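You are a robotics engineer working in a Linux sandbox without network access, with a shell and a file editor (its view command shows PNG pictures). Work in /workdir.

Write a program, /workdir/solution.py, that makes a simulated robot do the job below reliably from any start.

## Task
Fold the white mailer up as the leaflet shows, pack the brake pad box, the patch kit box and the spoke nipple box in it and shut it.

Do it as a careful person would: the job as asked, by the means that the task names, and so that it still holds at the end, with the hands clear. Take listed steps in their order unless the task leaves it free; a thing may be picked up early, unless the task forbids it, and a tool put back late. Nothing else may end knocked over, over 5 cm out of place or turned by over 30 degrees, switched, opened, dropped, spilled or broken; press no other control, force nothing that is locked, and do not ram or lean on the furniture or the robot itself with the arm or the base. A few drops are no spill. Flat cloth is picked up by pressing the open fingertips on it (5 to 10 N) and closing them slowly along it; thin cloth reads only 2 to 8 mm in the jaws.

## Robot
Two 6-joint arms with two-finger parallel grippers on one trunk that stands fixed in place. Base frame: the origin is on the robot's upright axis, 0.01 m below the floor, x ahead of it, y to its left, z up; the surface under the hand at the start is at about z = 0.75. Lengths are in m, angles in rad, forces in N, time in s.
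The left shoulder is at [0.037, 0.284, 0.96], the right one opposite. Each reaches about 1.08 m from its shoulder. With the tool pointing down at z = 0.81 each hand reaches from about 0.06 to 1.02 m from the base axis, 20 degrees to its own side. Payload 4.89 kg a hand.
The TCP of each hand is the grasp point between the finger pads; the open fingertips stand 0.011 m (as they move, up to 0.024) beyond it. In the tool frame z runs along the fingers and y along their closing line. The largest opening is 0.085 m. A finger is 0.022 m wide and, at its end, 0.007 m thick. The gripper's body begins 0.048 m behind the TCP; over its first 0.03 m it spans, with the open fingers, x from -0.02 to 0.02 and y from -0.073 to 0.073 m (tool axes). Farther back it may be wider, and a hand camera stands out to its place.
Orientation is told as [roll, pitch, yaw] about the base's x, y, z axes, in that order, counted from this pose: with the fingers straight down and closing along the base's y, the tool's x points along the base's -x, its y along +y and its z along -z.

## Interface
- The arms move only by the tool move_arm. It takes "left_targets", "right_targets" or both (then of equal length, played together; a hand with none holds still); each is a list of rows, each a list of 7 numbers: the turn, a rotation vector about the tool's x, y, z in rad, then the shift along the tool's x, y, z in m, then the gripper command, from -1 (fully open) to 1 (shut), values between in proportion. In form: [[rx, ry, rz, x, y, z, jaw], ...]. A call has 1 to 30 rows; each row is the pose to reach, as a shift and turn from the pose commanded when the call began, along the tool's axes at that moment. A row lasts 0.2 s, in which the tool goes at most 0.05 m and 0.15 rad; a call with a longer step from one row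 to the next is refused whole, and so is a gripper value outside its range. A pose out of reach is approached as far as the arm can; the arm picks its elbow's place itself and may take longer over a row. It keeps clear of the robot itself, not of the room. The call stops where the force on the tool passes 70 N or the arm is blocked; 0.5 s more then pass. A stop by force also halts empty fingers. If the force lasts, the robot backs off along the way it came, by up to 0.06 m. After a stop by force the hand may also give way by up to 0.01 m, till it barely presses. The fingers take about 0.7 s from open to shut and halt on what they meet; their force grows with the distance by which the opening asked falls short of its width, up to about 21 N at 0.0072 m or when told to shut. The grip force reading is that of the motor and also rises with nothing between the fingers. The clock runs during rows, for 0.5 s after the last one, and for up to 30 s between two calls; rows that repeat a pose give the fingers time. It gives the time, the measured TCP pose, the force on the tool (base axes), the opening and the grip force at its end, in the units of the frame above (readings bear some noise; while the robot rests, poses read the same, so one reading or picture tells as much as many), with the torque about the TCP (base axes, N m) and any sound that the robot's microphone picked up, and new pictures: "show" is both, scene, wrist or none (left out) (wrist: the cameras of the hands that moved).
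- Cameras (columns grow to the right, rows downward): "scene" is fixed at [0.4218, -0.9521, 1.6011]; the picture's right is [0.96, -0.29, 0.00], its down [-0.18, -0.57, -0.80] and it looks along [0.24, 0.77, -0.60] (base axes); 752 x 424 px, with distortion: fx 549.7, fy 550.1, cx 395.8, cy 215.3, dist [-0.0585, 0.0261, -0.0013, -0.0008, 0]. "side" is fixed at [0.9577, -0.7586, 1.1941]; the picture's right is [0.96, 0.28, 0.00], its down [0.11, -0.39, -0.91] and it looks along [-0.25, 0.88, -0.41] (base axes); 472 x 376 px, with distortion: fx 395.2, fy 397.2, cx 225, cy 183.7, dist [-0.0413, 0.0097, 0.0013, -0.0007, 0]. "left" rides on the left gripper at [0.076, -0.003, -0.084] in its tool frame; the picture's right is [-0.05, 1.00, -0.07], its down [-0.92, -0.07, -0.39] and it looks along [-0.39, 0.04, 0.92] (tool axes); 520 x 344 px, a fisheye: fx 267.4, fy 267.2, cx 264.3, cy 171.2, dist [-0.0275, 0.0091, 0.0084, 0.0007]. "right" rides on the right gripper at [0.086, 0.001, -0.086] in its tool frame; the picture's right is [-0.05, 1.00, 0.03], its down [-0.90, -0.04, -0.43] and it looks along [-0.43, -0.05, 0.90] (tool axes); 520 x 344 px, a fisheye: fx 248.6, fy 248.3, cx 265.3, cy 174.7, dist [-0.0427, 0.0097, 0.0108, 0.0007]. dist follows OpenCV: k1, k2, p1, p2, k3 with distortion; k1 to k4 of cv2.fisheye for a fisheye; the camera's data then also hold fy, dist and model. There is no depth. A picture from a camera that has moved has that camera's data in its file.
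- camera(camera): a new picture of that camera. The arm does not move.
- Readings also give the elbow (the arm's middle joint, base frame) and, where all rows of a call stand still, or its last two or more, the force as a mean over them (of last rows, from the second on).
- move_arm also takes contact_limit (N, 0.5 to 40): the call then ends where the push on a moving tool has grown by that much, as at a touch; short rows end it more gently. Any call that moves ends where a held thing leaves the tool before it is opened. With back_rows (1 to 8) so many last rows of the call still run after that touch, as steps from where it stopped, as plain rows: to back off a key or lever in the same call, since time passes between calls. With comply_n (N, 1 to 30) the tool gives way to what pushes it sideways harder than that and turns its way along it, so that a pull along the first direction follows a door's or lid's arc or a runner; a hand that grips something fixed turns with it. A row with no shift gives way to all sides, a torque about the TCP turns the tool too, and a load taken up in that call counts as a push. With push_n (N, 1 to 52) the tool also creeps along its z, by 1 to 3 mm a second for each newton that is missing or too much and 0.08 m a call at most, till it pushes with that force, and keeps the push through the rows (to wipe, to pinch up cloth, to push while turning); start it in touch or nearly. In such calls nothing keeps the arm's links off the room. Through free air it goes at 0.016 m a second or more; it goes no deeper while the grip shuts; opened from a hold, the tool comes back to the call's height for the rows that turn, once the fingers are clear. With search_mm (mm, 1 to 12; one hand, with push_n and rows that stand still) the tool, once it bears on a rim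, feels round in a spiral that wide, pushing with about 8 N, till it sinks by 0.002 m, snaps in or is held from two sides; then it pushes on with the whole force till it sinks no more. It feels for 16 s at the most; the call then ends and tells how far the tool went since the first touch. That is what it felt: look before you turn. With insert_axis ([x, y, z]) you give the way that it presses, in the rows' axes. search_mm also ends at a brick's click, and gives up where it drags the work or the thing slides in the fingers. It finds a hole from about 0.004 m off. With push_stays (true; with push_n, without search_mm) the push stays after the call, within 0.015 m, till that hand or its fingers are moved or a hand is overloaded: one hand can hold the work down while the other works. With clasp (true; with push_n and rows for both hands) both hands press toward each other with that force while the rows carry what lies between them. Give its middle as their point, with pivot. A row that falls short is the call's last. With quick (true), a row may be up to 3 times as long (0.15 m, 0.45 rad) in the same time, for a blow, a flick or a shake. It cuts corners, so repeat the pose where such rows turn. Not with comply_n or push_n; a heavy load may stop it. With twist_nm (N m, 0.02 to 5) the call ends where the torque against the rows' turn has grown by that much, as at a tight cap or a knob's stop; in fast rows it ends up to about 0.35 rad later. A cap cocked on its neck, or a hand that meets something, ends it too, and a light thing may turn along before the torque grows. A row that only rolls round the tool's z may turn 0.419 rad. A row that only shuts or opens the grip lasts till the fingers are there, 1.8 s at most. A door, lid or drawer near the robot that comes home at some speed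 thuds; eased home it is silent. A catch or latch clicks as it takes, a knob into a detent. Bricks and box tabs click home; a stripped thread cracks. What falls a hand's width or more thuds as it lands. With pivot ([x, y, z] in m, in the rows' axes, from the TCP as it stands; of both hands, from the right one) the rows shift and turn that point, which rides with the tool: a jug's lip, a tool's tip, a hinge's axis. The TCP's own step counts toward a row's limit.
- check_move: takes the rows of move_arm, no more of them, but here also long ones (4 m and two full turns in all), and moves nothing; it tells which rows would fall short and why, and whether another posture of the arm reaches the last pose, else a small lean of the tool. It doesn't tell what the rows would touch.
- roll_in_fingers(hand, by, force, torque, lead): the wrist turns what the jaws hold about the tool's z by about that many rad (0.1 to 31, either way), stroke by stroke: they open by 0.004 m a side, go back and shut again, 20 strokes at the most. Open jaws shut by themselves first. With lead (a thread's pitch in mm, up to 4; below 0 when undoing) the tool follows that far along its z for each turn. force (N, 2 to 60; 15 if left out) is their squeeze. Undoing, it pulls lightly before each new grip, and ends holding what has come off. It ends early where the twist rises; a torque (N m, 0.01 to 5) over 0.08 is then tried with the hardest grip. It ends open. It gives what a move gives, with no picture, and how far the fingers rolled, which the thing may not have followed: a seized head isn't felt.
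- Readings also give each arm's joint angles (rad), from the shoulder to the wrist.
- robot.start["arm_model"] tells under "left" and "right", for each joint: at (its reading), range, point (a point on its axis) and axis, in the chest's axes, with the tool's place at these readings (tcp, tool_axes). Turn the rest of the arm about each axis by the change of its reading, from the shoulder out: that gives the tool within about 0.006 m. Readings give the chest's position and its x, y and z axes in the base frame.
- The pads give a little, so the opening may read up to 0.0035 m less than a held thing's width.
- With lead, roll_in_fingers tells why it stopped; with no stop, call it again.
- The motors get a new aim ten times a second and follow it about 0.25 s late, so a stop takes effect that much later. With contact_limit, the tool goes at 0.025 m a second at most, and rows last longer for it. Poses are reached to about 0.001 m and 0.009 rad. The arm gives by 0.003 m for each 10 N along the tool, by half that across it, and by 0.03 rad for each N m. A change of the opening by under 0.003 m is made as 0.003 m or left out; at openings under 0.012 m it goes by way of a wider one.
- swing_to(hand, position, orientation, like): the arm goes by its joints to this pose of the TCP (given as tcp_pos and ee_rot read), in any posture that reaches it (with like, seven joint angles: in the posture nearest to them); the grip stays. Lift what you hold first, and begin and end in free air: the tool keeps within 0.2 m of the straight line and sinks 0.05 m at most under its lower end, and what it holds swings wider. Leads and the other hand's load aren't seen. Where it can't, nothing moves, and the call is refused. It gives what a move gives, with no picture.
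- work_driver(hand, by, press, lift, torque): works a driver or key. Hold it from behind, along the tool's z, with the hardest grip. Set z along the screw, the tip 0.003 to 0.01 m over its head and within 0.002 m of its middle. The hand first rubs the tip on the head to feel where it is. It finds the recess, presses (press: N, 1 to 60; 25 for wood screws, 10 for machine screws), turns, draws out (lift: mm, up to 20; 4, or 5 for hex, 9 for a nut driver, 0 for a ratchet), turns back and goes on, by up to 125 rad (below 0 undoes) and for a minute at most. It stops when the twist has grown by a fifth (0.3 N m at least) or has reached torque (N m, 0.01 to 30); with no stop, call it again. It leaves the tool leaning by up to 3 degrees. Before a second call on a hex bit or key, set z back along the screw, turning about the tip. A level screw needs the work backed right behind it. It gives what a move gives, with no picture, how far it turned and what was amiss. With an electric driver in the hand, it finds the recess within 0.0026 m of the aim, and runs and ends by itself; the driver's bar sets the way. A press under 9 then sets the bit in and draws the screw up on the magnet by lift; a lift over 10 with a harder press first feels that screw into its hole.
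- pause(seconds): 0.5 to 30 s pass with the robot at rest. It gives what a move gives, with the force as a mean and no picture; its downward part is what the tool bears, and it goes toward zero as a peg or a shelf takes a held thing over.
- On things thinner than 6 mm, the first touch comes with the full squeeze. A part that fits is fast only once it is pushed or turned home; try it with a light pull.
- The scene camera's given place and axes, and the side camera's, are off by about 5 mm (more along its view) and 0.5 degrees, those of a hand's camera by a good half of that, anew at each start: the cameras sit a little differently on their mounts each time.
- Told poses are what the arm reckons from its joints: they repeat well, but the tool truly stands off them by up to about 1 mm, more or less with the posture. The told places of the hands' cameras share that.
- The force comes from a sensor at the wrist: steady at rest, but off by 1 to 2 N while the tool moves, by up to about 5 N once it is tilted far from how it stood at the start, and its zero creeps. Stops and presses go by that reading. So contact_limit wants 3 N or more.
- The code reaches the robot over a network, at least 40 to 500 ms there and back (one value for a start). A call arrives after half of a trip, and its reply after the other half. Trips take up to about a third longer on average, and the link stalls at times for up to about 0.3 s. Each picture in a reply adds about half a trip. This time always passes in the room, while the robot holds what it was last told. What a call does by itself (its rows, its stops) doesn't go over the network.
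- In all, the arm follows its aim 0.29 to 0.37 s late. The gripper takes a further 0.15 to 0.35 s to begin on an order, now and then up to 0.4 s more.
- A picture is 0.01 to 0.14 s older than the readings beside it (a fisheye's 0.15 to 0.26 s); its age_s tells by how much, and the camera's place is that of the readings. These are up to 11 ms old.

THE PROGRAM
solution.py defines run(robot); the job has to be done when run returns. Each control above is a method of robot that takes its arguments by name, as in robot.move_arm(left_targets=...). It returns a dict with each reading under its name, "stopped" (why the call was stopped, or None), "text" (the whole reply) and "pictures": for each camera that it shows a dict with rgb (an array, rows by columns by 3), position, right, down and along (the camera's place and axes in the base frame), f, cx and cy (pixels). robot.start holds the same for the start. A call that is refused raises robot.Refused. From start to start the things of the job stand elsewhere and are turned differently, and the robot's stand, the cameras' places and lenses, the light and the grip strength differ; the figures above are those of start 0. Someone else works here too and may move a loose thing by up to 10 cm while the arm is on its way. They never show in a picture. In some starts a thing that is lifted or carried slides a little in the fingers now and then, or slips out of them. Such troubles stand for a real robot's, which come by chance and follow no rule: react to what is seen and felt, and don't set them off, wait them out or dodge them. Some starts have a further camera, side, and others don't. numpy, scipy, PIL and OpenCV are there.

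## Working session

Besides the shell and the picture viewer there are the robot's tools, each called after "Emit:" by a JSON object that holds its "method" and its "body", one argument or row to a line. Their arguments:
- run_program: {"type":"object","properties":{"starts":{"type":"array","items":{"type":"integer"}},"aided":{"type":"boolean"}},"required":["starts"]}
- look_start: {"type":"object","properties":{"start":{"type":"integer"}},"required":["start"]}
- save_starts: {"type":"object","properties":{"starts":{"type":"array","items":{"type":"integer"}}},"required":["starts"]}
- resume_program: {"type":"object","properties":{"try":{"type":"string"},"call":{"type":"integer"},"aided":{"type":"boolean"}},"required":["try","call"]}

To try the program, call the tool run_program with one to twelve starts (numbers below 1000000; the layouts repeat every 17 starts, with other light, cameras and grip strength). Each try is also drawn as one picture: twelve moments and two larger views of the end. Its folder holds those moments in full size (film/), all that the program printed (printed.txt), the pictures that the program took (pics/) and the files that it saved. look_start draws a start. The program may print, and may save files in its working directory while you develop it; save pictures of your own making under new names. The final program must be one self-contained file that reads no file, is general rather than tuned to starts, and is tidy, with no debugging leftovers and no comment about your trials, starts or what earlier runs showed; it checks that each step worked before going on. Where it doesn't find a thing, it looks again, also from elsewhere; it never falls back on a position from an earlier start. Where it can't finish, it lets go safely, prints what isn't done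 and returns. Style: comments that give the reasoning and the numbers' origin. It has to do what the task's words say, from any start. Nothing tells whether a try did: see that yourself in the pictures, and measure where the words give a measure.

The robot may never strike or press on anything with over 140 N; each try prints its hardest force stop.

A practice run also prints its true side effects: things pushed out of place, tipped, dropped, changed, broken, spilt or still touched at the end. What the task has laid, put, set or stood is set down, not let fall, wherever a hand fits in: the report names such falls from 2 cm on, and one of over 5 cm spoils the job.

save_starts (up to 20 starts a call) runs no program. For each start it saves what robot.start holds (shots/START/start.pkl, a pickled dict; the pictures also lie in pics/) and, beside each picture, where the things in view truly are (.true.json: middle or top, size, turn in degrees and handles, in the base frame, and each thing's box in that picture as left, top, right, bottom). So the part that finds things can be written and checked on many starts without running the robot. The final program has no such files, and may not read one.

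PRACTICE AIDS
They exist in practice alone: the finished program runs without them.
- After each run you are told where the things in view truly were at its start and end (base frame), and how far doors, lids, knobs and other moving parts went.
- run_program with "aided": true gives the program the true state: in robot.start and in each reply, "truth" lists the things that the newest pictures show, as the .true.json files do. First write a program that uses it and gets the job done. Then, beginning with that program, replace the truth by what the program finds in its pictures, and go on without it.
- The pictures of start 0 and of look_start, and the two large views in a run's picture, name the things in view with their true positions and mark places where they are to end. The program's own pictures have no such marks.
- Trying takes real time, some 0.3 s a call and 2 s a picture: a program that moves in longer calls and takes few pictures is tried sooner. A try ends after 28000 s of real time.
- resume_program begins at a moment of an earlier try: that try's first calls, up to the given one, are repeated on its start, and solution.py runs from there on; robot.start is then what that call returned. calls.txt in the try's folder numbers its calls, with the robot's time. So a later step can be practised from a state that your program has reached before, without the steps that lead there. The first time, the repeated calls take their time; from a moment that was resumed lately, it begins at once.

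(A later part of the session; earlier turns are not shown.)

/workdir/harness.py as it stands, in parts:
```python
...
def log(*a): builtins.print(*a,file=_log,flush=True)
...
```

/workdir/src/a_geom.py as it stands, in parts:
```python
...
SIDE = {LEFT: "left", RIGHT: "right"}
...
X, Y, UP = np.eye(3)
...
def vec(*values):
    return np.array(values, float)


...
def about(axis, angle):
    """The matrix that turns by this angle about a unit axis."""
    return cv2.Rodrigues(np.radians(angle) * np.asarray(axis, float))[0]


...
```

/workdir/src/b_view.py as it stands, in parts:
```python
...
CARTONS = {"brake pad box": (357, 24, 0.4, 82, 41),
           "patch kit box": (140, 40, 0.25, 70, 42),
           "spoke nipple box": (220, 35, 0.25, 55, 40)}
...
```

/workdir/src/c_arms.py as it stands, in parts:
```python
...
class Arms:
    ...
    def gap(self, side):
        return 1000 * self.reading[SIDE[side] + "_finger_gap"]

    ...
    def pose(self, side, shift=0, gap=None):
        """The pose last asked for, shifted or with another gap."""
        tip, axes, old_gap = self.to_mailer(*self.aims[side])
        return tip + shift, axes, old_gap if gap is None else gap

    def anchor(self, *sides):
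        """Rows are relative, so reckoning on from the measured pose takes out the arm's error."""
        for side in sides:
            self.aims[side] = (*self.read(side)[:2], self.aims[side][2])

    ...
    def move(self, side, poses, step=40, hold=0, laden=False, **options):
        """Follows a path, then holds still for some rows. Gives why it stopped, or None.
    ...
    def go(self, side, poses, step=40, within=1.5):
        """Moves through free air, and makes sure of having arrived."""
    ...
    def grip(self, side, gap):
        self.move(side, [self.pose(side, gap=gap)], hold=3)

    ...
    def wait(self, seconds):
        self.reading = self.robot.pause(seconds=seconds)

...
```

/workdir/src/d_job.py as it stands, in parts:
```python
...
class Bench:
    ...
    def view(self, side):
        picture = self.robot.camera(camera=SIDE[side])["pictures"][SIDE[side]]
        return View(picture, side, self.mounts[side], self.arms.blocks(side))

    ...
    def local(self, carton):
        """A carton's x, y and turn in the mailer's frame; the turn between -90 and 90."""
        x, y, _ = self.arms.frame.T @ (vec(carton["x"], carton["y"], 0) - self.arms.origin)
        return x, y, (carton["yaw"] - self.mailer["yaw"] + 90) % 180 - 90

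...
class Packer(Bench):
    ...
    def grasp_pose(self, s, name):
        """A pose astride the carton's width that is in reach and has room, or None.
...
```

```bash
cd /workdir && cat src/c_arms.py; cat src/a_geom.py
```

```text
# ---------------------------------------------------------------- moving

class GiveUp(Exception):
    """The job can't be carried on."""


def tool(side, out=0, near=0, spin=0, swing=0):
    """The tool's axes. With no angles it points down and closes along y, camera in front.

    spin rolls the camera toward the hand's own side (at 90 the jaws close along x), out
    leans the wrist to that side, near leans it to the front, swing turns all that about z.
    """
    return (about(UP, side * swing) @ about(Y, -near) @ about(X, -side * out)
            @ about(UP, -side * spin) @ np.diag([-1.0, 1, -1]))


def tip_length(gap):
    """How far the fingertips stand beyond the TCP: 11 mm open, 24 mm shut, on links of 57 mm."""
    return np.sqrt(57.15 ** 2 - (gap / 2 - 5) ** 2) - 32.9


def hand_boxes(gap):
    """Boxes round a hand, as two opposite corners in the tool's axes from the fingertips.
    The last two are its camera and its wrist."""
    # Half the size along x; y from and to; the height over the tips from and to.
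    finger = [(12, gap / 2 - 1, gap / 2 + 9, 0, 40), (15, gap / 2 - 1, gap / 2 + 20, 38, 50),
              (20, gap / 3, gap / 2 + 30, 48, 66), (21, 0, 66 + gap / 10, 66, 100)]
    boxes = [((-x, f * y0, -z0), (x, f * y1, -z1)) for x, y0, y1, z0, z1 in finger for f in (1, -1)]
    return np.array(boxes + [((-56, -45, -100), (105, 45, -150)), ((-60, -60, -150), (60, 60, -330))])


def touches(pose, points):
    """Whether a hand at this pose would touch any of the points."""
    tip, axes, gap = pose
    local = (points - tip) @ axes
    return any(((local > box.min(0)) & (local < box.max(0))).all(1).any() for box in hand_boxes(gap))


def backed(pose, distance):
    """A pose drawn back along the fingers."""
    tip, axes, gap = pose
    return tip - distance * axes[:, 2], axes, gap


class Arms:
    """Both arms. A pose is (point between the fingertips, tool axes, gap of the jaws),
    given in the mailer's frame."""

    def __init__(self, robot):
        self.robot, self.reading = robot, robot.start
        self.origin, self.frame = np.zeros(3), np.eye(3)
        self.heard = ""
        self.aims = {s: self.read(s) for s in SIDE}     # TCP, axes and gap, in the base frame

    def read(self, side):
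        name = SIDE[side]
        axes = Rotation.from_euler("xyz", self.reading[name + "_ee_rot"]).as_matrix() @ tool(side)
        return 1000 * np.array(self.reading[name + "_tcp_pos"]), axes, self.gap(side)

    def gap(self, side):
        return 1000 * self.reading[SIDE[side] + "_finger_gap"]

    def force(self, side):
        return self.frame.T @ self.reading[SIDE[side] + "_contact_force"]

    def to_mailer(self, tcp, axes, gap):
        tip = tcp + tip_length(gap) * axes[:, 2]
        return self.frame.T @ (tip - self.origin), self.frame.T @ axes, gap

    def to_base(self, tip, axes, gap):
        axes = self.frame @ axes
        return self.origin + self.frame @ tip - tip_length(gap) * axes[:, 2], axes, gap

    def tip(self, side):
        return self.to_mailer(*self.read(side))[0]

    def pose(self, side, shift=0, gap=None):
        """The pose last asked for, shifted or with another gap."""
        tip, axes, old_gap = self.to_mailer(*self.aims[side])
        return tip + shift, axes, old_gap if gap is None else gap

    def anchor(self, *sides):
        """Rows are relative, so reckoning on from the measured pose takes out the arm's error."""
        for side in sides:
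            self.aims[side] = (*self.read(side)[:2], self.aims[side][2])

    def rows(self, side, poses, step):
        """A path cut into rows of at most step mm and 7.5 degrees, inside a row's limits."""
        rows, (tip, axes, gap) = [], self.pose(side)
        for next_tip, next_axes, next_gap in poses:
            turn = Rotation.from_matrix(axes.T @ next_axes).as_rotvec(degrees=True)
            count = max(np.linalg.norm(next_tip - tip) / step, np.linalg.norm(turn) / 7.5, 1)
            for k in np.linspace(0, 1, int(np.ceil(count)) + 1)[1:]:
                rows.append(self.to_base(tip + k * (next_tip - tip), axes @ about(turn, k),
                                         gap + k * (next_gap - gap)))
            tip, axes, gap = next_tip, next_axes, next_gap
        return rows

    def targets(self, side, rows):
        """Rows as the robot takes them: turns and shifts from the pose last asked for."""
        start, start_axes, _ = self.aims[side]
        table = [[*Rotation.from_matrix(start_axes.T @ axes).as_rotvec(),
                  *start_axes.T @ (tcp - start) / 1000, np.clip(1 - 2 * gap / OPEN, -1, 1)]
                 for tcp, axes, gap in rows]
        return {SIDE[side] + "_targets": np.array(table).tolist()}

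    def reaches(self, side, poses):
        rows = [self.to_base(*pose) for pose in poses]
        return "fall short" not in self.robot.check_move(**self.targets(side, rows))["text"]

    def move(self, side, poses, step=40, hold=0, laden=False, **options):
        """Follows a path, then holds still for some rows. Gives why it stopped, or None.

        step: mm for each row of 0.2 s; laden: a carton is held; options: those of move_arm.
        """
        rows = self.rows(side, poses, step)
        rows += rows[-1:] * hold
        while rows:
            batch = rows[:30]       # the most that a call takes
            self.reading = self.robot.move_arm(**self.targets(side, batch), **options)
            self.heard += str(self.reading.get("heard") or "")
            stopped = self.reading["stopped"]
            row = re.search(r"stopped in row (\d+)", self.reading["text"])
            done = min(int(row[1]), len(batch)) if row else len(batch)
            self.aims[side] = batch[done - 1]
            if stopped:
                self.anchor(*SIDE)
            elif "push_n" in options or self.shortfall(side) > 12:
                self.anchor(side)
            if stopped and (laden or "left the tool" not in self.reading["text"]):
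                return stopped
            rows = rows[done:]
            if stopped and rows:    # card that springs off a finger reads as a lost load: go on
                rows = self.rows(side, [self.to_mailer(*rows[0])], step) + rows[1:]
        return None

    def shortfall(self, side):
        """How far the tool is from its aim, beyond the 0.5 mm per N that arm and pads give."""
        distance = np.linalg.norm(self.read(side)[0] - self.aims[side][0])
        return distance - 0.5 * np.linalg.norm(self.force(side))

    def go(self, side, poses, step=40, within=1.5):
        """Moves through free air, and makes sure of having arrived."""
        for _ in range(3):
            if self.move(side, poses, step, hold=1):
                raise GiveUp(f"the {SIDE[side]} arm met something on its way")
            self.anchor(side)
            miss, poses = np.linalg.norm(self.pose(side)[0] - poses[-1][0]), poses[-1:]
            if miss < within:
                return
        if miss > within + 8:
            raise GiveUp(f"the {SIDE[side]} arm doesn't reach")

    def travel(self, side, poses, step=40):
        """Moves through free air to a place that needn't be hit exactly."""
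        self.go(side, poses, step, within=40)

    def feel(self, side, poses, step=5, limit=4):
        """Moves slowly, and tells whether a touch ended the move. The sensor's noise is 2 N."""
        return bool(self.move(side, poses, step, contact_limit=limit))

    def grip(self, side, gap):
        self.move(side, [self.pose(side, gap=gap)], hold=3)

    def press(self, side, force):
        """Presses straight down, and goes on pressing while the other hand works."""
        down = (self.aims[side][1].T @ -UP).tolist()
        self.move(side, [self.pose(side)], hold=4, push_n=force, push_stays=True, insert_axis=down)

    def wait(self, seconds):
        self.reading = self.robot.pause(seconds=seconds)

    def blocks(self, viewer):
        """Blocks round the parts of the hands that a hand's camera can see, as point clouds."""
        clouds = []
        for side in SIDE:
            tcp, axes, gap = self.read(side)
            for box in hand_boxes(gap)[:-2 if side == viewer else None]:
                grid = np.array(list(product(*np.linspace(*box, 3).T)))
                clouds.append(tcp + (grid + tip_length(gap) * UP) @ axes.T)
        return clouds


"""Folds a flat mailer blank into a box, packs three cartons in it and shuts it.

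The hand cameras follow the mailer with a jointed model of its die cut. So every fold is
measured after it is made, and is made again if it didn't stay. The blank weighs next to
nothing, so one hand holds it whenever the other one works on it.

Lengths are in mm, angles in degrees and forces in N, except where the robot is addressed.
Moves are planned in the mailer's own frame, so that they hold wherever it lies: its origin
is on the table under the floor's middle, x runs toward the lid, y to the left and z up.
"""

import re
from functools import partial
from itertools import product

import cv2
import numpy as np
from scipy.spatial.transform import Rotation

LEFT, RIGHT = 1, -1             # a side is also the sign of its y
BACK, FRONT = 1, -1             # an end is also the sign of its x
SIDE = {LEFT: "left", RIGHT: "right"}
END = {BACK: "back", FRONT: "front"}
X, Y, UP = np.eye(3)

# The die cut, measured from crease to crease in rectified pictures of the flat blank.
HALF_DEPTH, HALF_WIDTH = 56.3, 93.4     # of the floor
WALL = 65.1                             # the height of the walls
LID, HALF_LID = 109.5, 82.1             # the lid's length, and half its width
WING_SLANT = 19                         # of the rear edge of the lid's wings
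BOARD = 3                               # the card's thickness
FACE = BOARD / 2                        # creases lie halfway through it, this far from a face

# The grippers, from the robot's description.
OPEN = 85                               # the widest gap
HALF_PAD, FINGER = 11, 7                # half a finger's width, and its thickness


# ---------------------------------------------------------------- shapes

def vec(*values):
    return np.array(values, float)


def sin(angle):
    return np.sin(np.radians(angle))


def cos(angle):
    return np.cos(np.radians(angle))


def about(axis, angle):
    """The matrix that turns by this angle about a unit axis."""
    return cv2.Rodrigues(np.radians(angle) * np.asarray(axis, float))[0]


def span(first, last, step):
    """Evenly spaced values from first to last, at most a step apart."""
    return np.linspace(first, last, int(np.ceil(abs(last - first) / step)) + 1)


class Slab:
    """A convex outline with a thickness, and points along its edges."""

    def __init__(self, outline, thickness, step):
        corners = np.array([(x, y, 0) for x, y in outline], float)
        points, tangents = [], []
        normals, limits = [UP, -UP], [thickness / 2] * 2
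        for a, b in zip(corners, np.roll(corners, -1, axis=0)):
            length = np.linalg.norm(b - a)
            count = int(round(length / step))
            for i, face in product(range(count), (1, -1)):
                points.append(a + (b - a) * (i + 0.5) / count + face * thickness / 2 * UP)
                tangents.append((b - a) / length)
            normal = np.cross(b - a, UP) / length
            normals.append(normal * np.sign(normal @ (a - corners.mean(0))))
            limits.append(normals[-1] @ a)
        self.points, self.tangents = np.array(points), np.array(tangents)
        # The solid is a shade smaller than its edges, so it can't hide those that face us.
        self.normals, self.limits = np.array(normals), np.array(limits) - thickness / 50

    def hides(self, eye, points):
        """Which of the points lie behind the slab, all in the slab's own frame."""
        rate = (points - eye) @ self.normals.T + 1e-12
        crossing = (self.limits - self.normals @ eye) / rate
        enters = np.where(rate < 0, crossing, 0).max(1)
        leaves = np.where(rate > 0, crossing, 1).min(1)
        return enters < leaves


def blank_panels():
    """The blank as {name: (parent, point of the crease, way out from it, slab)}.

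    The outlines are those of the die cut as it lies flat, in the mailer's frame. A side wall
    has three panels: the outer wall, its narrow top, and the inner wall that is rolled in.
    """
    def rectangle(x0, x1, y0, y1):
        return [(x0, y0), (x1, y0), (x1, y1), (x0, y1)]

    lid_start, lid_end = HALF_DEPTH + WALL, HALF_DEPTH + WALL + LID
    flap_half = [(lid_end, 77), (270, 77), (284, 71), (290, 57)]
    rows = [("floor", None, 0, X, rectangle(-HALF_DEPTH, HALF_DEPTH, -HALF_WIDTH, HALF_WIDTH)),
            ("front", "floor", HALF_DEPTH, -X, rectangle(-121, -HALF_DEPTH, -90, 90)),
            ("back", "floor", HALF_DEPTH, X, rectangle(HALF_DEPTH, lid_start, -90, 90)),
            ("lid", "back", lid_start, X, rectangle(lid_start, lid_end, -HALF_LID, HALF_LID)),
            ("flap", "lid", lid_end, X, flap_half + [(x, -y) for x, y in flap_half[::-1]])]
    ear = [(60, 90), (60, 142), (103, 142), (117.5, 118), (118.8, 90)]
    wing = [(123.8, HALF_LID), (126, 92), (131.5, 104), (140.5, 116), (154, 128), (170, 138),
            (205, 138), (224, HALF_LID)]
    for s, side in SIDE.items():
        for name, parent, crease, outline in (
                ("front ear", "front", 90, [(-x, y) for x, y in ear]),
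                ("back ear", "back", 90, ear),
                ("wing", "lid", HALF_LID, wing),
                ("outer", "floor", HALF_WIDTH, rectangle(-58, 58, HALF_WIDTH, 158.3)),
                ("top", side + " outer", 158.3, rectangle(-53.5, 53.5, 158.3, 165.1)),
                ("inner", side + " top", 165.1,
                 [(-53.5, 165.1), (53.5, 165.1), (51, 227.8), (-51, 227.8)])):
            rows.append((f"{side} {name}", parent, crease, s * Y,
                         [(x, s * y) for x, y in outline]))
    return {name: (parent, crease * out, out, Slab(outline, BOARD, step=8))
            for name, parent, crease, out, outline in rows}


PANELS = blank_panels()
CUBE = Slab([(-0.5, -0.5), (0.5, -0.5), (0.5, 0.5), (-0.5, 0.5)], 1, step=0.1)


def mailer_parts(state):
    """The mailer as {name: (slab, axes, origin)} in the base frame.

    The state holds x, y and yaw of the floor, z of the table, and for each other panel
    the angle by which it is folded against its parent.
    """
    parts = {}
    for name, (parent, crease, out, slab) in PANELS.items():
        if parent is None:
            axes, origin = about(UP, state["yaw"]), vec(state["x"], state["y"], state["z"] + FACE)
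        else:
            _, base_axes, base_origin = parts[parent]
            axes = base_axes @ about((out[1], -out[0], 0), state[name])
            origin = base_origin + (base_axes - axes) @ crease
        parts[name] = slab, axes, origin
    return parts


def telling(parts):
    """Which edge points show as true edges: a crease that lies flat is only a soft band."""
    marks = {name: np.ones(len(slab.points), bool) for name, (slab, _, _) in parts.items()}
    for name, (parent, crease, out, _) in PANELS.items():
        if name in parts and parent in parts and parts[name][1][:, 2] @ parts[parent][1][:, 2] > 0.9:
            for panel in (name, parent):
                marks[panel] &= np.abs((parts[panel][0].points - crease) @ out) > 0.1
    return np.hstack(list(marks.values()))


def edges_of(parts):
    """Points on the parts' edges, and for each a second one 1 mm along its edge."""
    points = np.vstack([slab.points @ axes.T + origin for slab, axes, origin in parts.values()])
    ways = np.vstack([slab.tangents @ axes.T for slab, axes, _ in parts.values()])
    return points, points + ways / np.linalg.norm(ways, axis=1, keepdims=True)
```

```bash
cd /workdir && sed -n 560,660p src/d_job.py; cat xc.txt; cat x0.txt; cat mk.py; cat harness.py
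```

```text
    def obstacles(self, name):
        others = [carton_parts(carton) for other, carton in self.cartons.items() if carton and other != name]
        return np.vstack([self.outline(parts) for parts in (mailer_parts(self.mailer), *others)])

    def inspect(self, s, names):
        """Looks straight down into the tray, so that the walls hide none of the floor."""
        self.arms.travel(s, [(vec(0, 0, 150), tool(s), OPEN)])
        view = self.view(s)
        self.adopt(track_mailer([view], self.mailer, {}) or self.mailer)
        return self.spot(s, names, view)

    def grasp_pose(self, s, name):
        """A pose astride the carton's width that is in reach and has room, or None.

        The wrist leans 8 degrees toward the camera, which later keeps it off the open lid.
        The fingers pass the carton by 7 mm a side, and their corners the table by 2 mm.
        """
        carton = self.cartons[name]
        x, y, turn = self.local(carton)
        obstacles = self.obstacles(name)
        swing = (s * turn + 120) % 180 - 120        # camera to the front or to the outside
        for extra, near in product((0, -180 * np.sign(swing)), (8, 0)):
            pose = vec(x, y, 5.5), tool(s, near=near, swing=swing + extra), carton["width"] + 14
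            way = [(pose[0] + height * UP, *pose[1:]) for height in span(95, 0, 20)]
            if not any(touches(step, obstacles) for step in way) and self.arms.reaches(s, way):
                return pose
        return None

    def squeeze(self, s, width):
        """Closes on a carton with 2 to 5 N, which carries its weight of 1 N several times over.

        Jaws that are asked for 1 mm less than its width drive on hard enough to crush it.
        So they creep up on it, by way of a wider opening since they make no step under 3 mm.
        """
        for gap in span(width + 2.25, width - 3.5, 0.25):
            self.arms.move(s, [self.arms.pose(s, gap=gap + 4.5)] * 3 + [self.arms.pose(s, gap=gap)], hold=2)
            if self.arms.reading[SIDE[s] + "_grip_force"] >= 2.2:
                return True
        return False

    def pick(self, s, name):
        """Takes hold of a carton, looking again from close by since it may have been moved."""
        arms = self.arms
        # Each stage has its height, and how far sideways the hand may still go on the way there.
        for height, drift in ((95, np.inf), (28, 20), (0, 6)):
            pose = self.grasp_pose(s, name)
            if pose is None or np.linalg.norm((pose[0] - arms.tip(s))[:2]) > drift:
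                return False
            if height:
                arms.go(s, [(pose[0] + height * UP, *pose[1:])], within=height / 15)
                if not self.spot(s, [name]):
                    return False
        arms.feel(s, [pose])
        size = {key: self.cartons[name][key] for key in ("length", "width")}
        held = arms.tip(s)[2] < 10 and self.squeeze(s, size["width"])
        self.sizes[name] = size if held else None
        return held

    def place(self, s, name, side, room):
        """Carries the held carton in over the side wall and sets it down by touch.

        side: LEFT, RIGHT or 0 for the middle; room: how far from the middle its inner edge
        is to lie. The hand is too wide to stand near a wall, so there it leans 20 degrees
        toward the middle and sets the carton on that edge.
        """
        arms, width = self.arms, self.cartons[name]["width"]
        tip, axes, gap = arms.pose(s)
        square = tool(s, near=np.degrees(np.arccos(min(1, -axes[2, 2]))))
        path = [(tip + 30 * UP, axes, gap)]
        if tip[0] > 0:                              # round the lid's wing
            path += [(vec(tip[0], s * max(s * tip[1], 255), 35), axes, gap),
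                     (vec(0, s * 255, 35), square, gap)]
        lean = about(X, 20 * side)
        # 3 mm behind the middle, since the flap is to come down inside the front wall.
        goal = vec(3, side * room, BOARD) + lean @ vec(0, side * width / 2, tip[2])
        path += [(vec(0, s * 160, 90), square, gap), (vec(3, 0, 90), square, gap)]
        if arms.move(s, path, step=25, hold=1, laden=True):     # it slipped: lower what may be left
            arms.feel(s, [arms.pose(s, (tip - arms.tip(s)) * UP)])
            return
        arms.anchor(s)
        arms.move(s, [(goal + 80 * UP, lean @ square, gap)])
        arms.feel(s, [(goal - 1.5 * UP, lean @ square, gap)], limit=3.5)
        if arms.tip(s)[2] > goal[2] + 22:           # caught on a wall: back to the table for a new hold
            arms.move(s, [(goal + 80 * UP, lean @ square, gap)] + path[::-1], step=25)
            arms.feel(s, [(tip, axes, gap)])

    def release(self, s):
        """Opens the jaws just enough to come free, and rises."""
        arms = self.arms
        arms.grip(s, min(arms.pose(s)[2] + 7, OPEN))
        rise = max(98 - arms.pose(s)[0][2], 0) * UP
        arms.travel(s, [arms.pose(s, 0.2 * rise), arms.pose(s, rise)], step=15)

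    def shove(self, s, name, goal):
        """Slides a carton to an x and y, with the shut fingers pressing lightly on its top."""
        arms, carton, axes = self.arms, self.cartons[name], tool(s, near=8)
        x, y, _ = self.local(carton)
        top = vec(x, y - 6 * np.sign(y), carton["z"] + carton["height"] - self.mailer["z"])
        arms.go(s, [(top + 110 * UP, axes, 0)] * 4 + [(top + 8 * UP, axes, 0)])
        arms.feel(s, [(top - 5 * UP, axes, 0)], step=1, limit=3.5)
T=SPY.T; m=T['white mailer']; j.adopt({**j.mailer,'x':m['centre'][0]*1000,'y':m['centre'][1]*1000,'z':m['centre'][2]*1000-1.5,'yaw':m['yaw']+90})
for s in SIDE: a.go(s,[j.aloft(vec(20,s*290,260),tool(s))],within=40); j.view(s)
for n in CARTONS:
    t=T[n]; j.cartons[n]=dict(x=t['centre'][0]*1000,y=t['centre'][1]*1000,z=j.mailer['z'],yaw=t['yaw'],length=t['size'][0]*1000,width=t['size'][1]*1000,height=16)
def rd(s,w): return f"{a.gap(s)-w:.1f}/{a.reading[SIDE[s]+'_grip_force']:.0f}/{a.force(s)[2]:.0f}"+('X' if 'crack' in str(a.reading.get('heard')) else '')
rng=np.random.default_rng(1)
a.grip(1,0); a.grip(1,0); S=a.reading['left_grip_force']; a.grip(1,85); thr=min(.75+S/45,2.2); log('PROBE strength',S,round(thr,2))
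for n,s in zip(CARTONS,(1,-1,-1)):
    p=j.grasp_pose(s,n)
    if p is None: continue
    w=j.cartons[n]['width']; a.go(s,[(p[0]+90*UP,*p[1:])]); j.view(s); a.go(s,[(p[0]+28*UP,*p[1:])]); a.wait(3)
    def place():
        t=T[n]; j.cartons[n].update(x=t['centre'][0]*1000,y=t['centre'][1]*1000,yaw=t['yaw']); x,y,turn=j.local(j.cartons[n]); return vec(x,y,0),turn
    _,t0=place(); p=j.grasp_pose(s,n)
    if p is None: a.go(s,[a.pose(s,90*UP)]); continue
    a.go(s,[(p[0]+28*UP,*p[1:])]); res=[]; last=w-.7
    for rep in range(5):
        P,t1=place(); R=about(UP,(t1-t0+90)%180-90+rng.uniform(-.7,.7))@p[1]; P=P+rng.uniform(-.7,.7)*R[:,1]+5.5*UP+rng.uniform(-2,2)*R[:,0]*(1,1,0)
        a.heard=''; a.move(s,[(P+20*UP,R,w+10),(P,R,w+10)],hold=1,step=10); a.anchor(s); g=last+1.2+rng.uniform(0,.25); o=[]
        while g>w-6:
            st=a.move(s,[a.pose(s,gap=g+4.5)]*3+[a.pose(s,gap=g)],hold=2); f=a.reading[SIDE[s]+'_grip_force']; o.append(f"{f:.1f}"+'s'*bool(st))
            if f>=thr: break
            g-=.25
        last=g
        rel=lambda: a.frame.T@(np.array(T[n]['centre'])*1000-a.origin)-a.tip(s)
        r0=rel(); a.move(s,[a.pose(s,12*UP)],hold=1,laden=True)
        a.move(s,[a.pose(s,50*UP),a.pose(s),a.pose(s,25*Y*s),a.pose(s)],step=25,hold=8,laden=True); r1=rel(); f2=a.reading[SIDE[s]+'_grip_force']; tilt=T[n]['tilt']
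        a.move(s,[a.pose(s,-10*UP)],step=5); a.wait(2); z1=a.force(s)[2]
        tip,ax,g0=a.pose(s); a.move(s,[(tip+(tip_length(w+8)-tip_length(g0))*ax[:,2],ax,w+8)],hold=3); a.wait(2)
        res.append(f"{' '.join(o[-3:])} d{w-g:.1f} wt{a.force(s)[2]-z1:.1f} sl{(r1-r0)[2]:.1f} t{tilt:.0f} f{f2:.1f} {a.heard}")
        a.move(s,[a.pose(s,20*UP)])
    log('PROBE',n[0],'| '.join(res))
    a.go(s,[a.pose(s,70*UP)])
T=SPY.T; m=T['white mailer']; j.adopt({**j.mailer,'x':m['centre'][0]*1000,'y':m['centre'][1]*1000,'z':m['centre'][2]*1000-1.5,'yaw':m['yaw']+90})
for s in SIDE: a.go(s,[j.aloft(vec(20,s*290,260),tool(s))],within=40); j.view(s)
for n in CARTONS:
    t=T[n]; j.cartons[n]=dict(x=t['centre'][0]*1000,y=t['centre'][1]*1000,z=j.mailer['z'],yaw=t['yaw'],length=t['size'][0]*1000,width=t['size'][1]*1000,height=16)
def rd(s,w): return f"{a.gap(s)-w:.1f}/{a.reading[SIDE[s]+'_grip_force']:.0f}/{a.force(s)[2]:.0f}"+('X' if 'crack' in str(a.reading.get('heard')) else '')
# usage: mk.py final | mk.py T|V [run call "code"]
import sys,pickle,py_compile
src=''.join(open(f'src/{f}.py').read() for f in('a_geom','b_view','c_arms','d_job'))
if sys.argv[1]!='final':
    dv=open('dv.py').read(); ts=dv[dv.index('def truestate'):]
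    src+=f"\nUSE_TRUTH={sys.argv[1]=='T'}; OFFSET=0; RESUME=None\n"+open('harness.py').read().replace('#TRUESTATE',ts)
    if len(sys.argv)>4:
        n=int(sys.argv[3]); src+=f"OFFSET={n}; RESUME={pickle.load(open(f'runs/{sys.argv[2]}/states.pkl','rb'))[n]!r}\n"
    if len(sys.argv)>2: src+="def main(robot):\n    j=Job(robot); a=j.arms\n"+''.join('    '+l+'\n' for l in sys.argv[-1].split('\n'))
open('solution.py','w').write(src); py_compile.compile('solution.py',doraise=True)

# ======== development harness
import pickle,builtins,sys,time as _time
np.set_printoptions(precision=1,suppress=True,linewidth=200)
_log=open('log.txt','w')
def log(*a): builtins.print(*a,file=_log,flush=True)
LONG={'front':'front wall','back':'back wall','lid':'lid','flap':'tuck flap'}
for _h in SIDE.values(): LONG.update({_h+' front ear':_h+' front ear',_h+' back ear':_h+' back ear',_h+' wing':_h+' lid wing',_h+' outer':_h+' outer wall',_h+' top':_h+' wall top',_h+' inner':_h+' inner wall'})
def sh(k): return {'front':'F','back':'B','lid':'Lid','flap':'T'}.get(k) or ''.join(w[0] for w in k.split()[:-1])+k.split()[-1][0].upper()
FLAT={**{k:0. for k in PANELS},'x':550.,'y':0.,'z':741.,'yaw':0.}
#TRUESTATE
class Spy:
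    def __init__(o,r): o.r=r; o.start=r.start; o.Refused=r.Refused; o.n=OFFSET; o.T={}; o.old={}; o.pics=[]; o.states={}; o.upd(r.start)
    def upd(o,r):
        o.seen=[t['name'] for t in r.get('truth') or []]; o.T.update({t['name']:t for t in r.get('truth') or []})
    def __getattr__(o,k):
        def f(**kw):
            j=o.job; o.states[o.n]=pickle.dumps((j.mailer,j.mounts,j.whites,j.cartons,j.arms.aims,j.sizes))
            r=getattr(o.r,k)(**kw); o.n+=1
            if k!='check_move': o.upd(r)
            return r
        return f
    def changes(o):
        a=o.job.arms; d={sh(k):round(o.T['white mailer '+v]['now']) for k,v in LONG.items() if 'white mailer '+v in o.seen}
        out=[f'{k}={v}' for k,v in d.items() if abs(o.old.get(k,0)-v)>1]; o.old.update({k:v for k,v in d.items() if abs(o.old.get(k,0)-v)>1})
        for k in('white mailer',*CARTONS):
            if k in o.seen:
                t=o.T[k]; v=vec(*np.array(t['centre'])*1000,t['yaw'],t['tilt'])
                if k in o.old and np.abs(v-o.old[k]).max()>1.5: out.append(f"{k[:5]}={np.round(a.frame.T@(v[:3]-a.origin)).astype(int)}{(v[3]-o.job.mailer['yaw']+90*(k!='white mailer'))%180-90:.0f}/{v[4]:.0f}"); o.old[k]=v
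                o.old.setdefault(k,v)
        return ' '.join(out)
def where():
    f=sys._getframe(2)
    while f.f_code.co_name in('go','feel','grip','press','_move','look','spot','view','_look'): f=f.f_back
    return f'{f.f_code.co_name}:{f.f_lineno}'
_m=Arms.move
def _move(a,s,*p,**k):
    r=_m(a,s,*p,**k)
    log(f"[{SPY.n}|{a.reading['time']:.0f}] {where()} {SIDE[s][0]}{a.tip(s)} F{a.force(s)} g{a.gap(s):.1f}/{a.reading[SIDE[s]+'_grip_force']:.0f}",SPY.changes(),a.reading.get('heard') or '',('TOUCH' if 'changed by as much' in a.reading['text'] else 'STOP '+a.reading['text'][a.reading['text'].find('stopped'):].split('\n')[0][:130]) if r else '')
    return r
Arms.move=_move
_v=Bench.view
def _view(j,s):
    v=_v(j,s); v.index=len(SPY.pics); SPY.pics.append(dict(n=SPY.n,tag=where(),hand=s,pic=v.picture,blocks=j.arms.blocks(s),truth=dict(SPY.T),seen=SPY.seen,mount=j.mounts[s],white=j.whites.get(s),mailer=dict(j.mailer))); return v
Bench.view=_view
_t=track_mailer
def track_mailer(views,state,ranges,*more):
    t0=_time.time(); fit=_t(views,state,ranges,*more); SPY.pics[-1].update(prior=state,ranges=ranges,fit=fit,views=[v.index for v in views])
    msg=f"  LOOK {SPY.n} {where()} {_time.time()-t0:.0f}s "+(f"q{quality(views,mailer_parts(fit)):.2f} "+' '.join(f'{sh(k)}={fit[k]:.0f}' for k in ranges)+f" d{vec(*[fit[k]-state[k] for k in('x','y','yaw')])}" if fit else 'NONE')
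    if SPY.seen:
        tr=truestate(SPY.T,state['z'],fit or state,SPY.seen); SPY.pics[-1]['true']=tr
        if fit: msg+=f" ERR{vec(*[fit[k]-tr[k] for k in('x','y','yaw')])} "+' '.join(f'{sh(k)}:{fit[k]:.0f}/{tr[k]:.0f}' for k in LONG if abs(fit[k]-tr[k])>2.5)
        if USE_TRUTH and (not fit or np.hypot(fit['x']-tr['x'],fit['y']-tr['y'])>4 or abs(fit['yaw']-tr['yaw'])>2 or any(abs(fit[k]-tr[k])>10 for k in ranges)): fit=tr; msg+=' VISIONFAIL'
    log(msg); return fit
_c=find_carton
def find_carton(view,white,name,level,*more):
    fit=_c(view,white,name,level,*more); K=('x','y','yaw','length','width'); j=SPY.job
    msg=f"  SPOT {SPY.n} {name[:5]} "+(f"{vec(*j.local(fit),fit['length'],fit['width'])}" if fit else 'NONE')
    if name in SPY.seen:
        t=SPY.T[name]; c=np.array(t['centre'])*1000; tr=dict(x=c[0],y=c[1],z=level(c),yaw=t['yaw'],length=t['size'][0]*1000,width=t['size'][1]*1000,height=16)
        if fit: e=vec(*[fit[k]-tr[k] for k in K]); e[2]=(e[2]+90)%180-90; msg+=f' ERR{e}'
        else: msg+=f' true {vec(*j.local(tr))}'
        if fit and np.abs(e).max()>5: msg+=' VISIONOFF'
    elif fit: msg+=' NOTSEEN'
    log(msg); return fit
_J=Job.__init__
def _init(j,r):
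    _J(j,r); r.job=j
    if RESUME:
        m,j.mounts,j.whites,j.cartons,j.arms.aims,*z=pickle.loads(RESUME); j.adopt(m); j.sizes=(z or [j.sizes])[0]
Job.__init__=_init
_run=run
def run(robot):
    global SPY
    SPY=Spy(robot)
    try: main(SPY)
    except GiveUp as e: print('GIVEUP',e)
    finally: pickle.dump(SPY.pics,open('pics.pkl','wb')); pickle.dump(SPY.states,open('states.pkl','wb'))
def main(robot): _run(robot)
```

```bash
cd /workdir && grep -n "PROBE" runs/072_start400941/log.txt | cut -c1-500; grep -n -i "crack" runs/072_start400941/log.txt | head -3 | cut -c1-200; cat lg
```

```text
6:PROBE strength 16.2 1.11
74:PROBE b 0.1 0.1 1.2 d0.5 wt0.4 sl-0.2 t0 f1.2 | 0.1 0.0 2.0 d0.7 wt0.4 sl0.0 t0 f1.1 | 0.5 1.1 2.4 d1.1 wt0.4 sl0.0 t0 f1.9 | 0.2 0.1 1.2 d0.3 wt0.5 sl0.1 t0 f1.4 | 0.0 0.8 1.3 d1.3 wt0.6 sl-0.8 t0 f1.3 
157:PROBE p 0.0 0.1 0.0 d6.0 wt-0.1 sl-11.7 t0 f0.0 crack| 0.0 0.1 1.1 d6.2 wt0.3 sl0.1 t0 f1.0 | 0.0 0.3 0.1 d6.0 wt0.2 sl-12.6 t0 f0.1 | 0.0 0.1 0.1 d6.1 wt-15.8 sl-12.2 t0 f0.0 | 0.0 0.1 0.3 d6.1 wt0.5 sl-0.5 t0 f1.1 
224:PROBE s 0.2 1.0 2.1 d1.2 wt0.6 sl0.2 t0 f1.7 | 1.0 0.7 1.5 d1.3 wt0.5 sl0.0 t0 f1.5 | 0.1 0.8 1.6 d1.1 wt0.1 sl-0.1 t0 f1.8 | 0.7 1.1 1.5 d1.2 wt0.2 sl-0.8 t0 f1.8 | 0.8 0.2 1.3 d0.9 wt0.5 sl0.0 t0 f0.9 
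90:[108|259] main:1658 r[ 140.8 -294.9    6. ] F[ 0.3 -0.7 -0.4] g43.9/0  crack 
157:PROBE p 0.0 0.1 0.0 d6.0 wt-0.1 sl-11.7 t0 f0.0 crack| 0.0 0.1 1.1 d6.2 wt0.3 sl0.1 t0 f1.0 | 0.0 0.3 0.1 d6.0 wt0.2 sl-12.6 t0 f0.1 | 0.0 0.1 0.1 d6.1 wt-15.8 sl-12.2 t0 f0.0 | 0.0 0.1 0.3 d6.1 w
#!/bin/sh
# lg run_start from [to] : log lines between call numbers, compacted
awk -v a=${2:-0} -v b=${3:-9999} 'match($0,/^\[[0-9]+/){n=substr($0,2,RLENGTH-1)+0} n>=a&&n<=b' runs/$1/log.txt | grep -v -E "^\[[0-9|]+\] (park|withdraw)[^=]*$" | sed 's/  */ /g; s/\[ /[/g; s/|[0-9]*\]/]/; s/STOP the force on the tool changed by as much/TOUCH/' | cut -c1-${W:-200}
```

```bash
cd /workdir && sed -n 75,100p runs/072_start400941/log.txt | cut -c1-200; sed -n 100,112p runs/072_start400941/calls.txt | cut -c1-260; cat runs/072_start400941/printed.txt | head -30; ls runs/072_start400941
```

```text
[89|213] main:1670 l[-129.1  315.    99. ] F[ 0.  -0.5  0.5] g50.5/0   
[91|218] main:1648 r[ 140.9 -295.    95.7] F[-0.1  0.2  0.4] g59.1/0   
[93|220] main:1648 r[ 141.2 -294.2   33.1] F[-0.2 -0.1  0.5] g59.1/0   
[96|226] main:1653 r[ 141.1 -294.2   33.2] F[ 0.1 -0.2  0.4] g59.1/0   
[97|228] main:1656 r[ 140.7 -295.1    6.3] F[0.1 0.  0.2] g55.1/0   
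[98|230] main:1658 r[ 140.7 -294.8    5.4] F[ 0.2 -0.3 -0.2] g45.5/0   
[99|233] main:1658 r[ 140.7 -294.8    5.4] F[-0.  -0.3 -0.3] g45.5/0   
[100|236] main:1658 r[ 140.7 -294.8    5.4] F[ 0.1 -0.2 -0.2] g45.5/0   
[101|239] main:1658 r[ 140.7 -294.8    5.4] F[ 0.2 -0.1 -0.2] g45.5/0   
[102|242] main:1658 r[ 140.7 -294.8    5.3] F[ 0.1 -0.2 -0.2] g44.9/0   
[103|245] main:1658 r[ 140.7 -294.8    5.3] F[ 0.   0.  -0.3] g44.9/0   
[104|248] main:1658 r[ 140.7 -294.8    5.3] F[ 0.2 -0.3 -0.4] g44.9/0   
[105|250] main:1658 r[ 140.7 -294.8    5.3] F[ 0.1 -0.3 -0.1] g44.9/0   
[106|253] main:1658 r[ 140.7 -294.8    5.3] F[-0.  -0.3  0.1] g44.6/1   
[107|256] main:1658 r[ 140.7 -294.8    5.4] F[ 0.4 -0.2 -0.6] g44.9/0   
[108|259] main:1658 r[ 140.8 -294.9    6. ] F[ 0.3 -0.7 -0.4] g43.9/0  crack 
[109|261] main:1658 r[ 140.9 -294.8    6. ] F[ 0.1 -0.4 -0.1] g42.9/0   
[110|264] main:1658 r[ 140.9 -294.8    6. ] F[ 0.1 -0.2 -0.3] g42.9/0   
[111|267] main:1658 r[ 140.9 -294.8    6. ] F[-0.  -0.3 -0.2] g42.9/0   
[112|270] main:1658 r[ 140.9 -294.8    6. ] F[ 0.2 -0.6 -0.1] g42.9/0   
[113|273] main:1658 r[ 140.9 -294.8    5.8] F[ 0.3 -0.2 -0.3] g41.9/0   
[114|276] main:1658 r[ 140.9 -294.8    5.8] F[ 0.4 -0.4 -0.2] g41.9/0   
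[115|279] main:1658 r[ 140.9 -294.9    5.8] F[ 0.5 -0.5 -0.3] g41.9/0   
[116|282] main:1658 r[ 140.9 -294.8    5.8] F[ 0.2 -0.3 -0.1] g41.9/0   
[117|285] main:1658 r[ 140.9 -294.8    5.8] F[ 0.2 -0.3 -0.6] g40.9/0   
[118|288] main:1658 r[ 140.9 -294.8    5.7] F[ 0.3 -0.6  0. ] g40.9/0   
100 236.5 s move_arm
101 239.2 s move_arm
102 241.7 s move_arm
103 244.7 s move_arm
104 247.6 s move_arm
105 250.5 s move_arm
106 253.2 s move_arm
107 255.9 s move_arm
108 258.8 s move_arm
109 261.3 s move_arm
110 264.0 s move_arm
111 266.9 s move_arm
112 270.1 s move_arm
calls.txt
film
film.png
log.txt
pics
pics.pkl
printed.txt
solution.py
states.pkl
```

```bash
cd /workdir && cat x0.txt > xd.txt && cat >> xd.txt <<'EOF'
rng=np.random.default_rng(2); D=[]
a.grip(1,0); a.grip(1,0); S=a.reading['left_grip_force']; a.grip(1,85); log('PROBE strength',S)
for n,s in zip(CARTONS,(1,-1,-1)):
    p=j.grasp_pose(s,n)
    if p is None: continue
    w=j.cartons[n]['width']; a.go(s,[(p[0]+90*UP,*p[1:])]); j.view(s); a.go(s,[(p[0]+28*UP,*p[1:])]); a.wait(3)
    def place():
        t=T[n]; j.cartons[n].update(x=t['centre'][0]*1000,y=t['centre'][1]*1000,yaw=t['yaw']); x,y,turn=j.local(j.cartons[n]); return vec(x,y,0),turn
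    _,t0=place(); p=j.grasp_pose(s,n)
    if p is None: a.go(s,[a.pose(s,90*UP)]); continue
    a.go(s,[(p[0]+28*UP,*p[1:])]); last=w
    for rep in range(3):
        P,t1=place(); R=about(UP,(t1-t0+90)%180-90+rng.uniform(-.7,.7))@p[1]; P=P+rng.uniform(-.7,.7)*R[:,1]+5.5*UP+rng.uniform(-2,2)*R[:,0]*(1,1,0)
        a.heard=''; a.move(s,[(P+20*UP,R,w+10),(P,R,w+10)],hold=1,step=10); a.anchor(s); g=last+.75; k=0
        while g>w-3 and k<8:
            a.move(s,[a.pose(s,gap=g+4.5)]*3+[a.pose(s,gap=g)],hold=2); f=a.reading[SIDE[s]+'_grip_force']; g1=a.gap(s)
            a.wait(1.5); f2=a.reading[SIDE[s]+'_grip_force']
            D.append((n,rep,w-g,f,f2,g1-w,a.gap(s)-w,a.heard,list(T[n]['centre']),T[n]['yaw'],T[n]['tilt']))
            if k or f2>=.6: k+=1
            else: g-=.25
        last=g
        tip,ax,g0=a.pose(s); a.move(s,[(tip,ax,w+8)],hold=3)
        a.move(s,[a.pose(s,20*UP)])
    a.go(s,[a.pose(s,70*UP)])
pickle.dump((S,D),open('D.pkl','wb'))
EOF
python3 mk.py V "$(cat xd.txt)"
```

```text
(no output)
```

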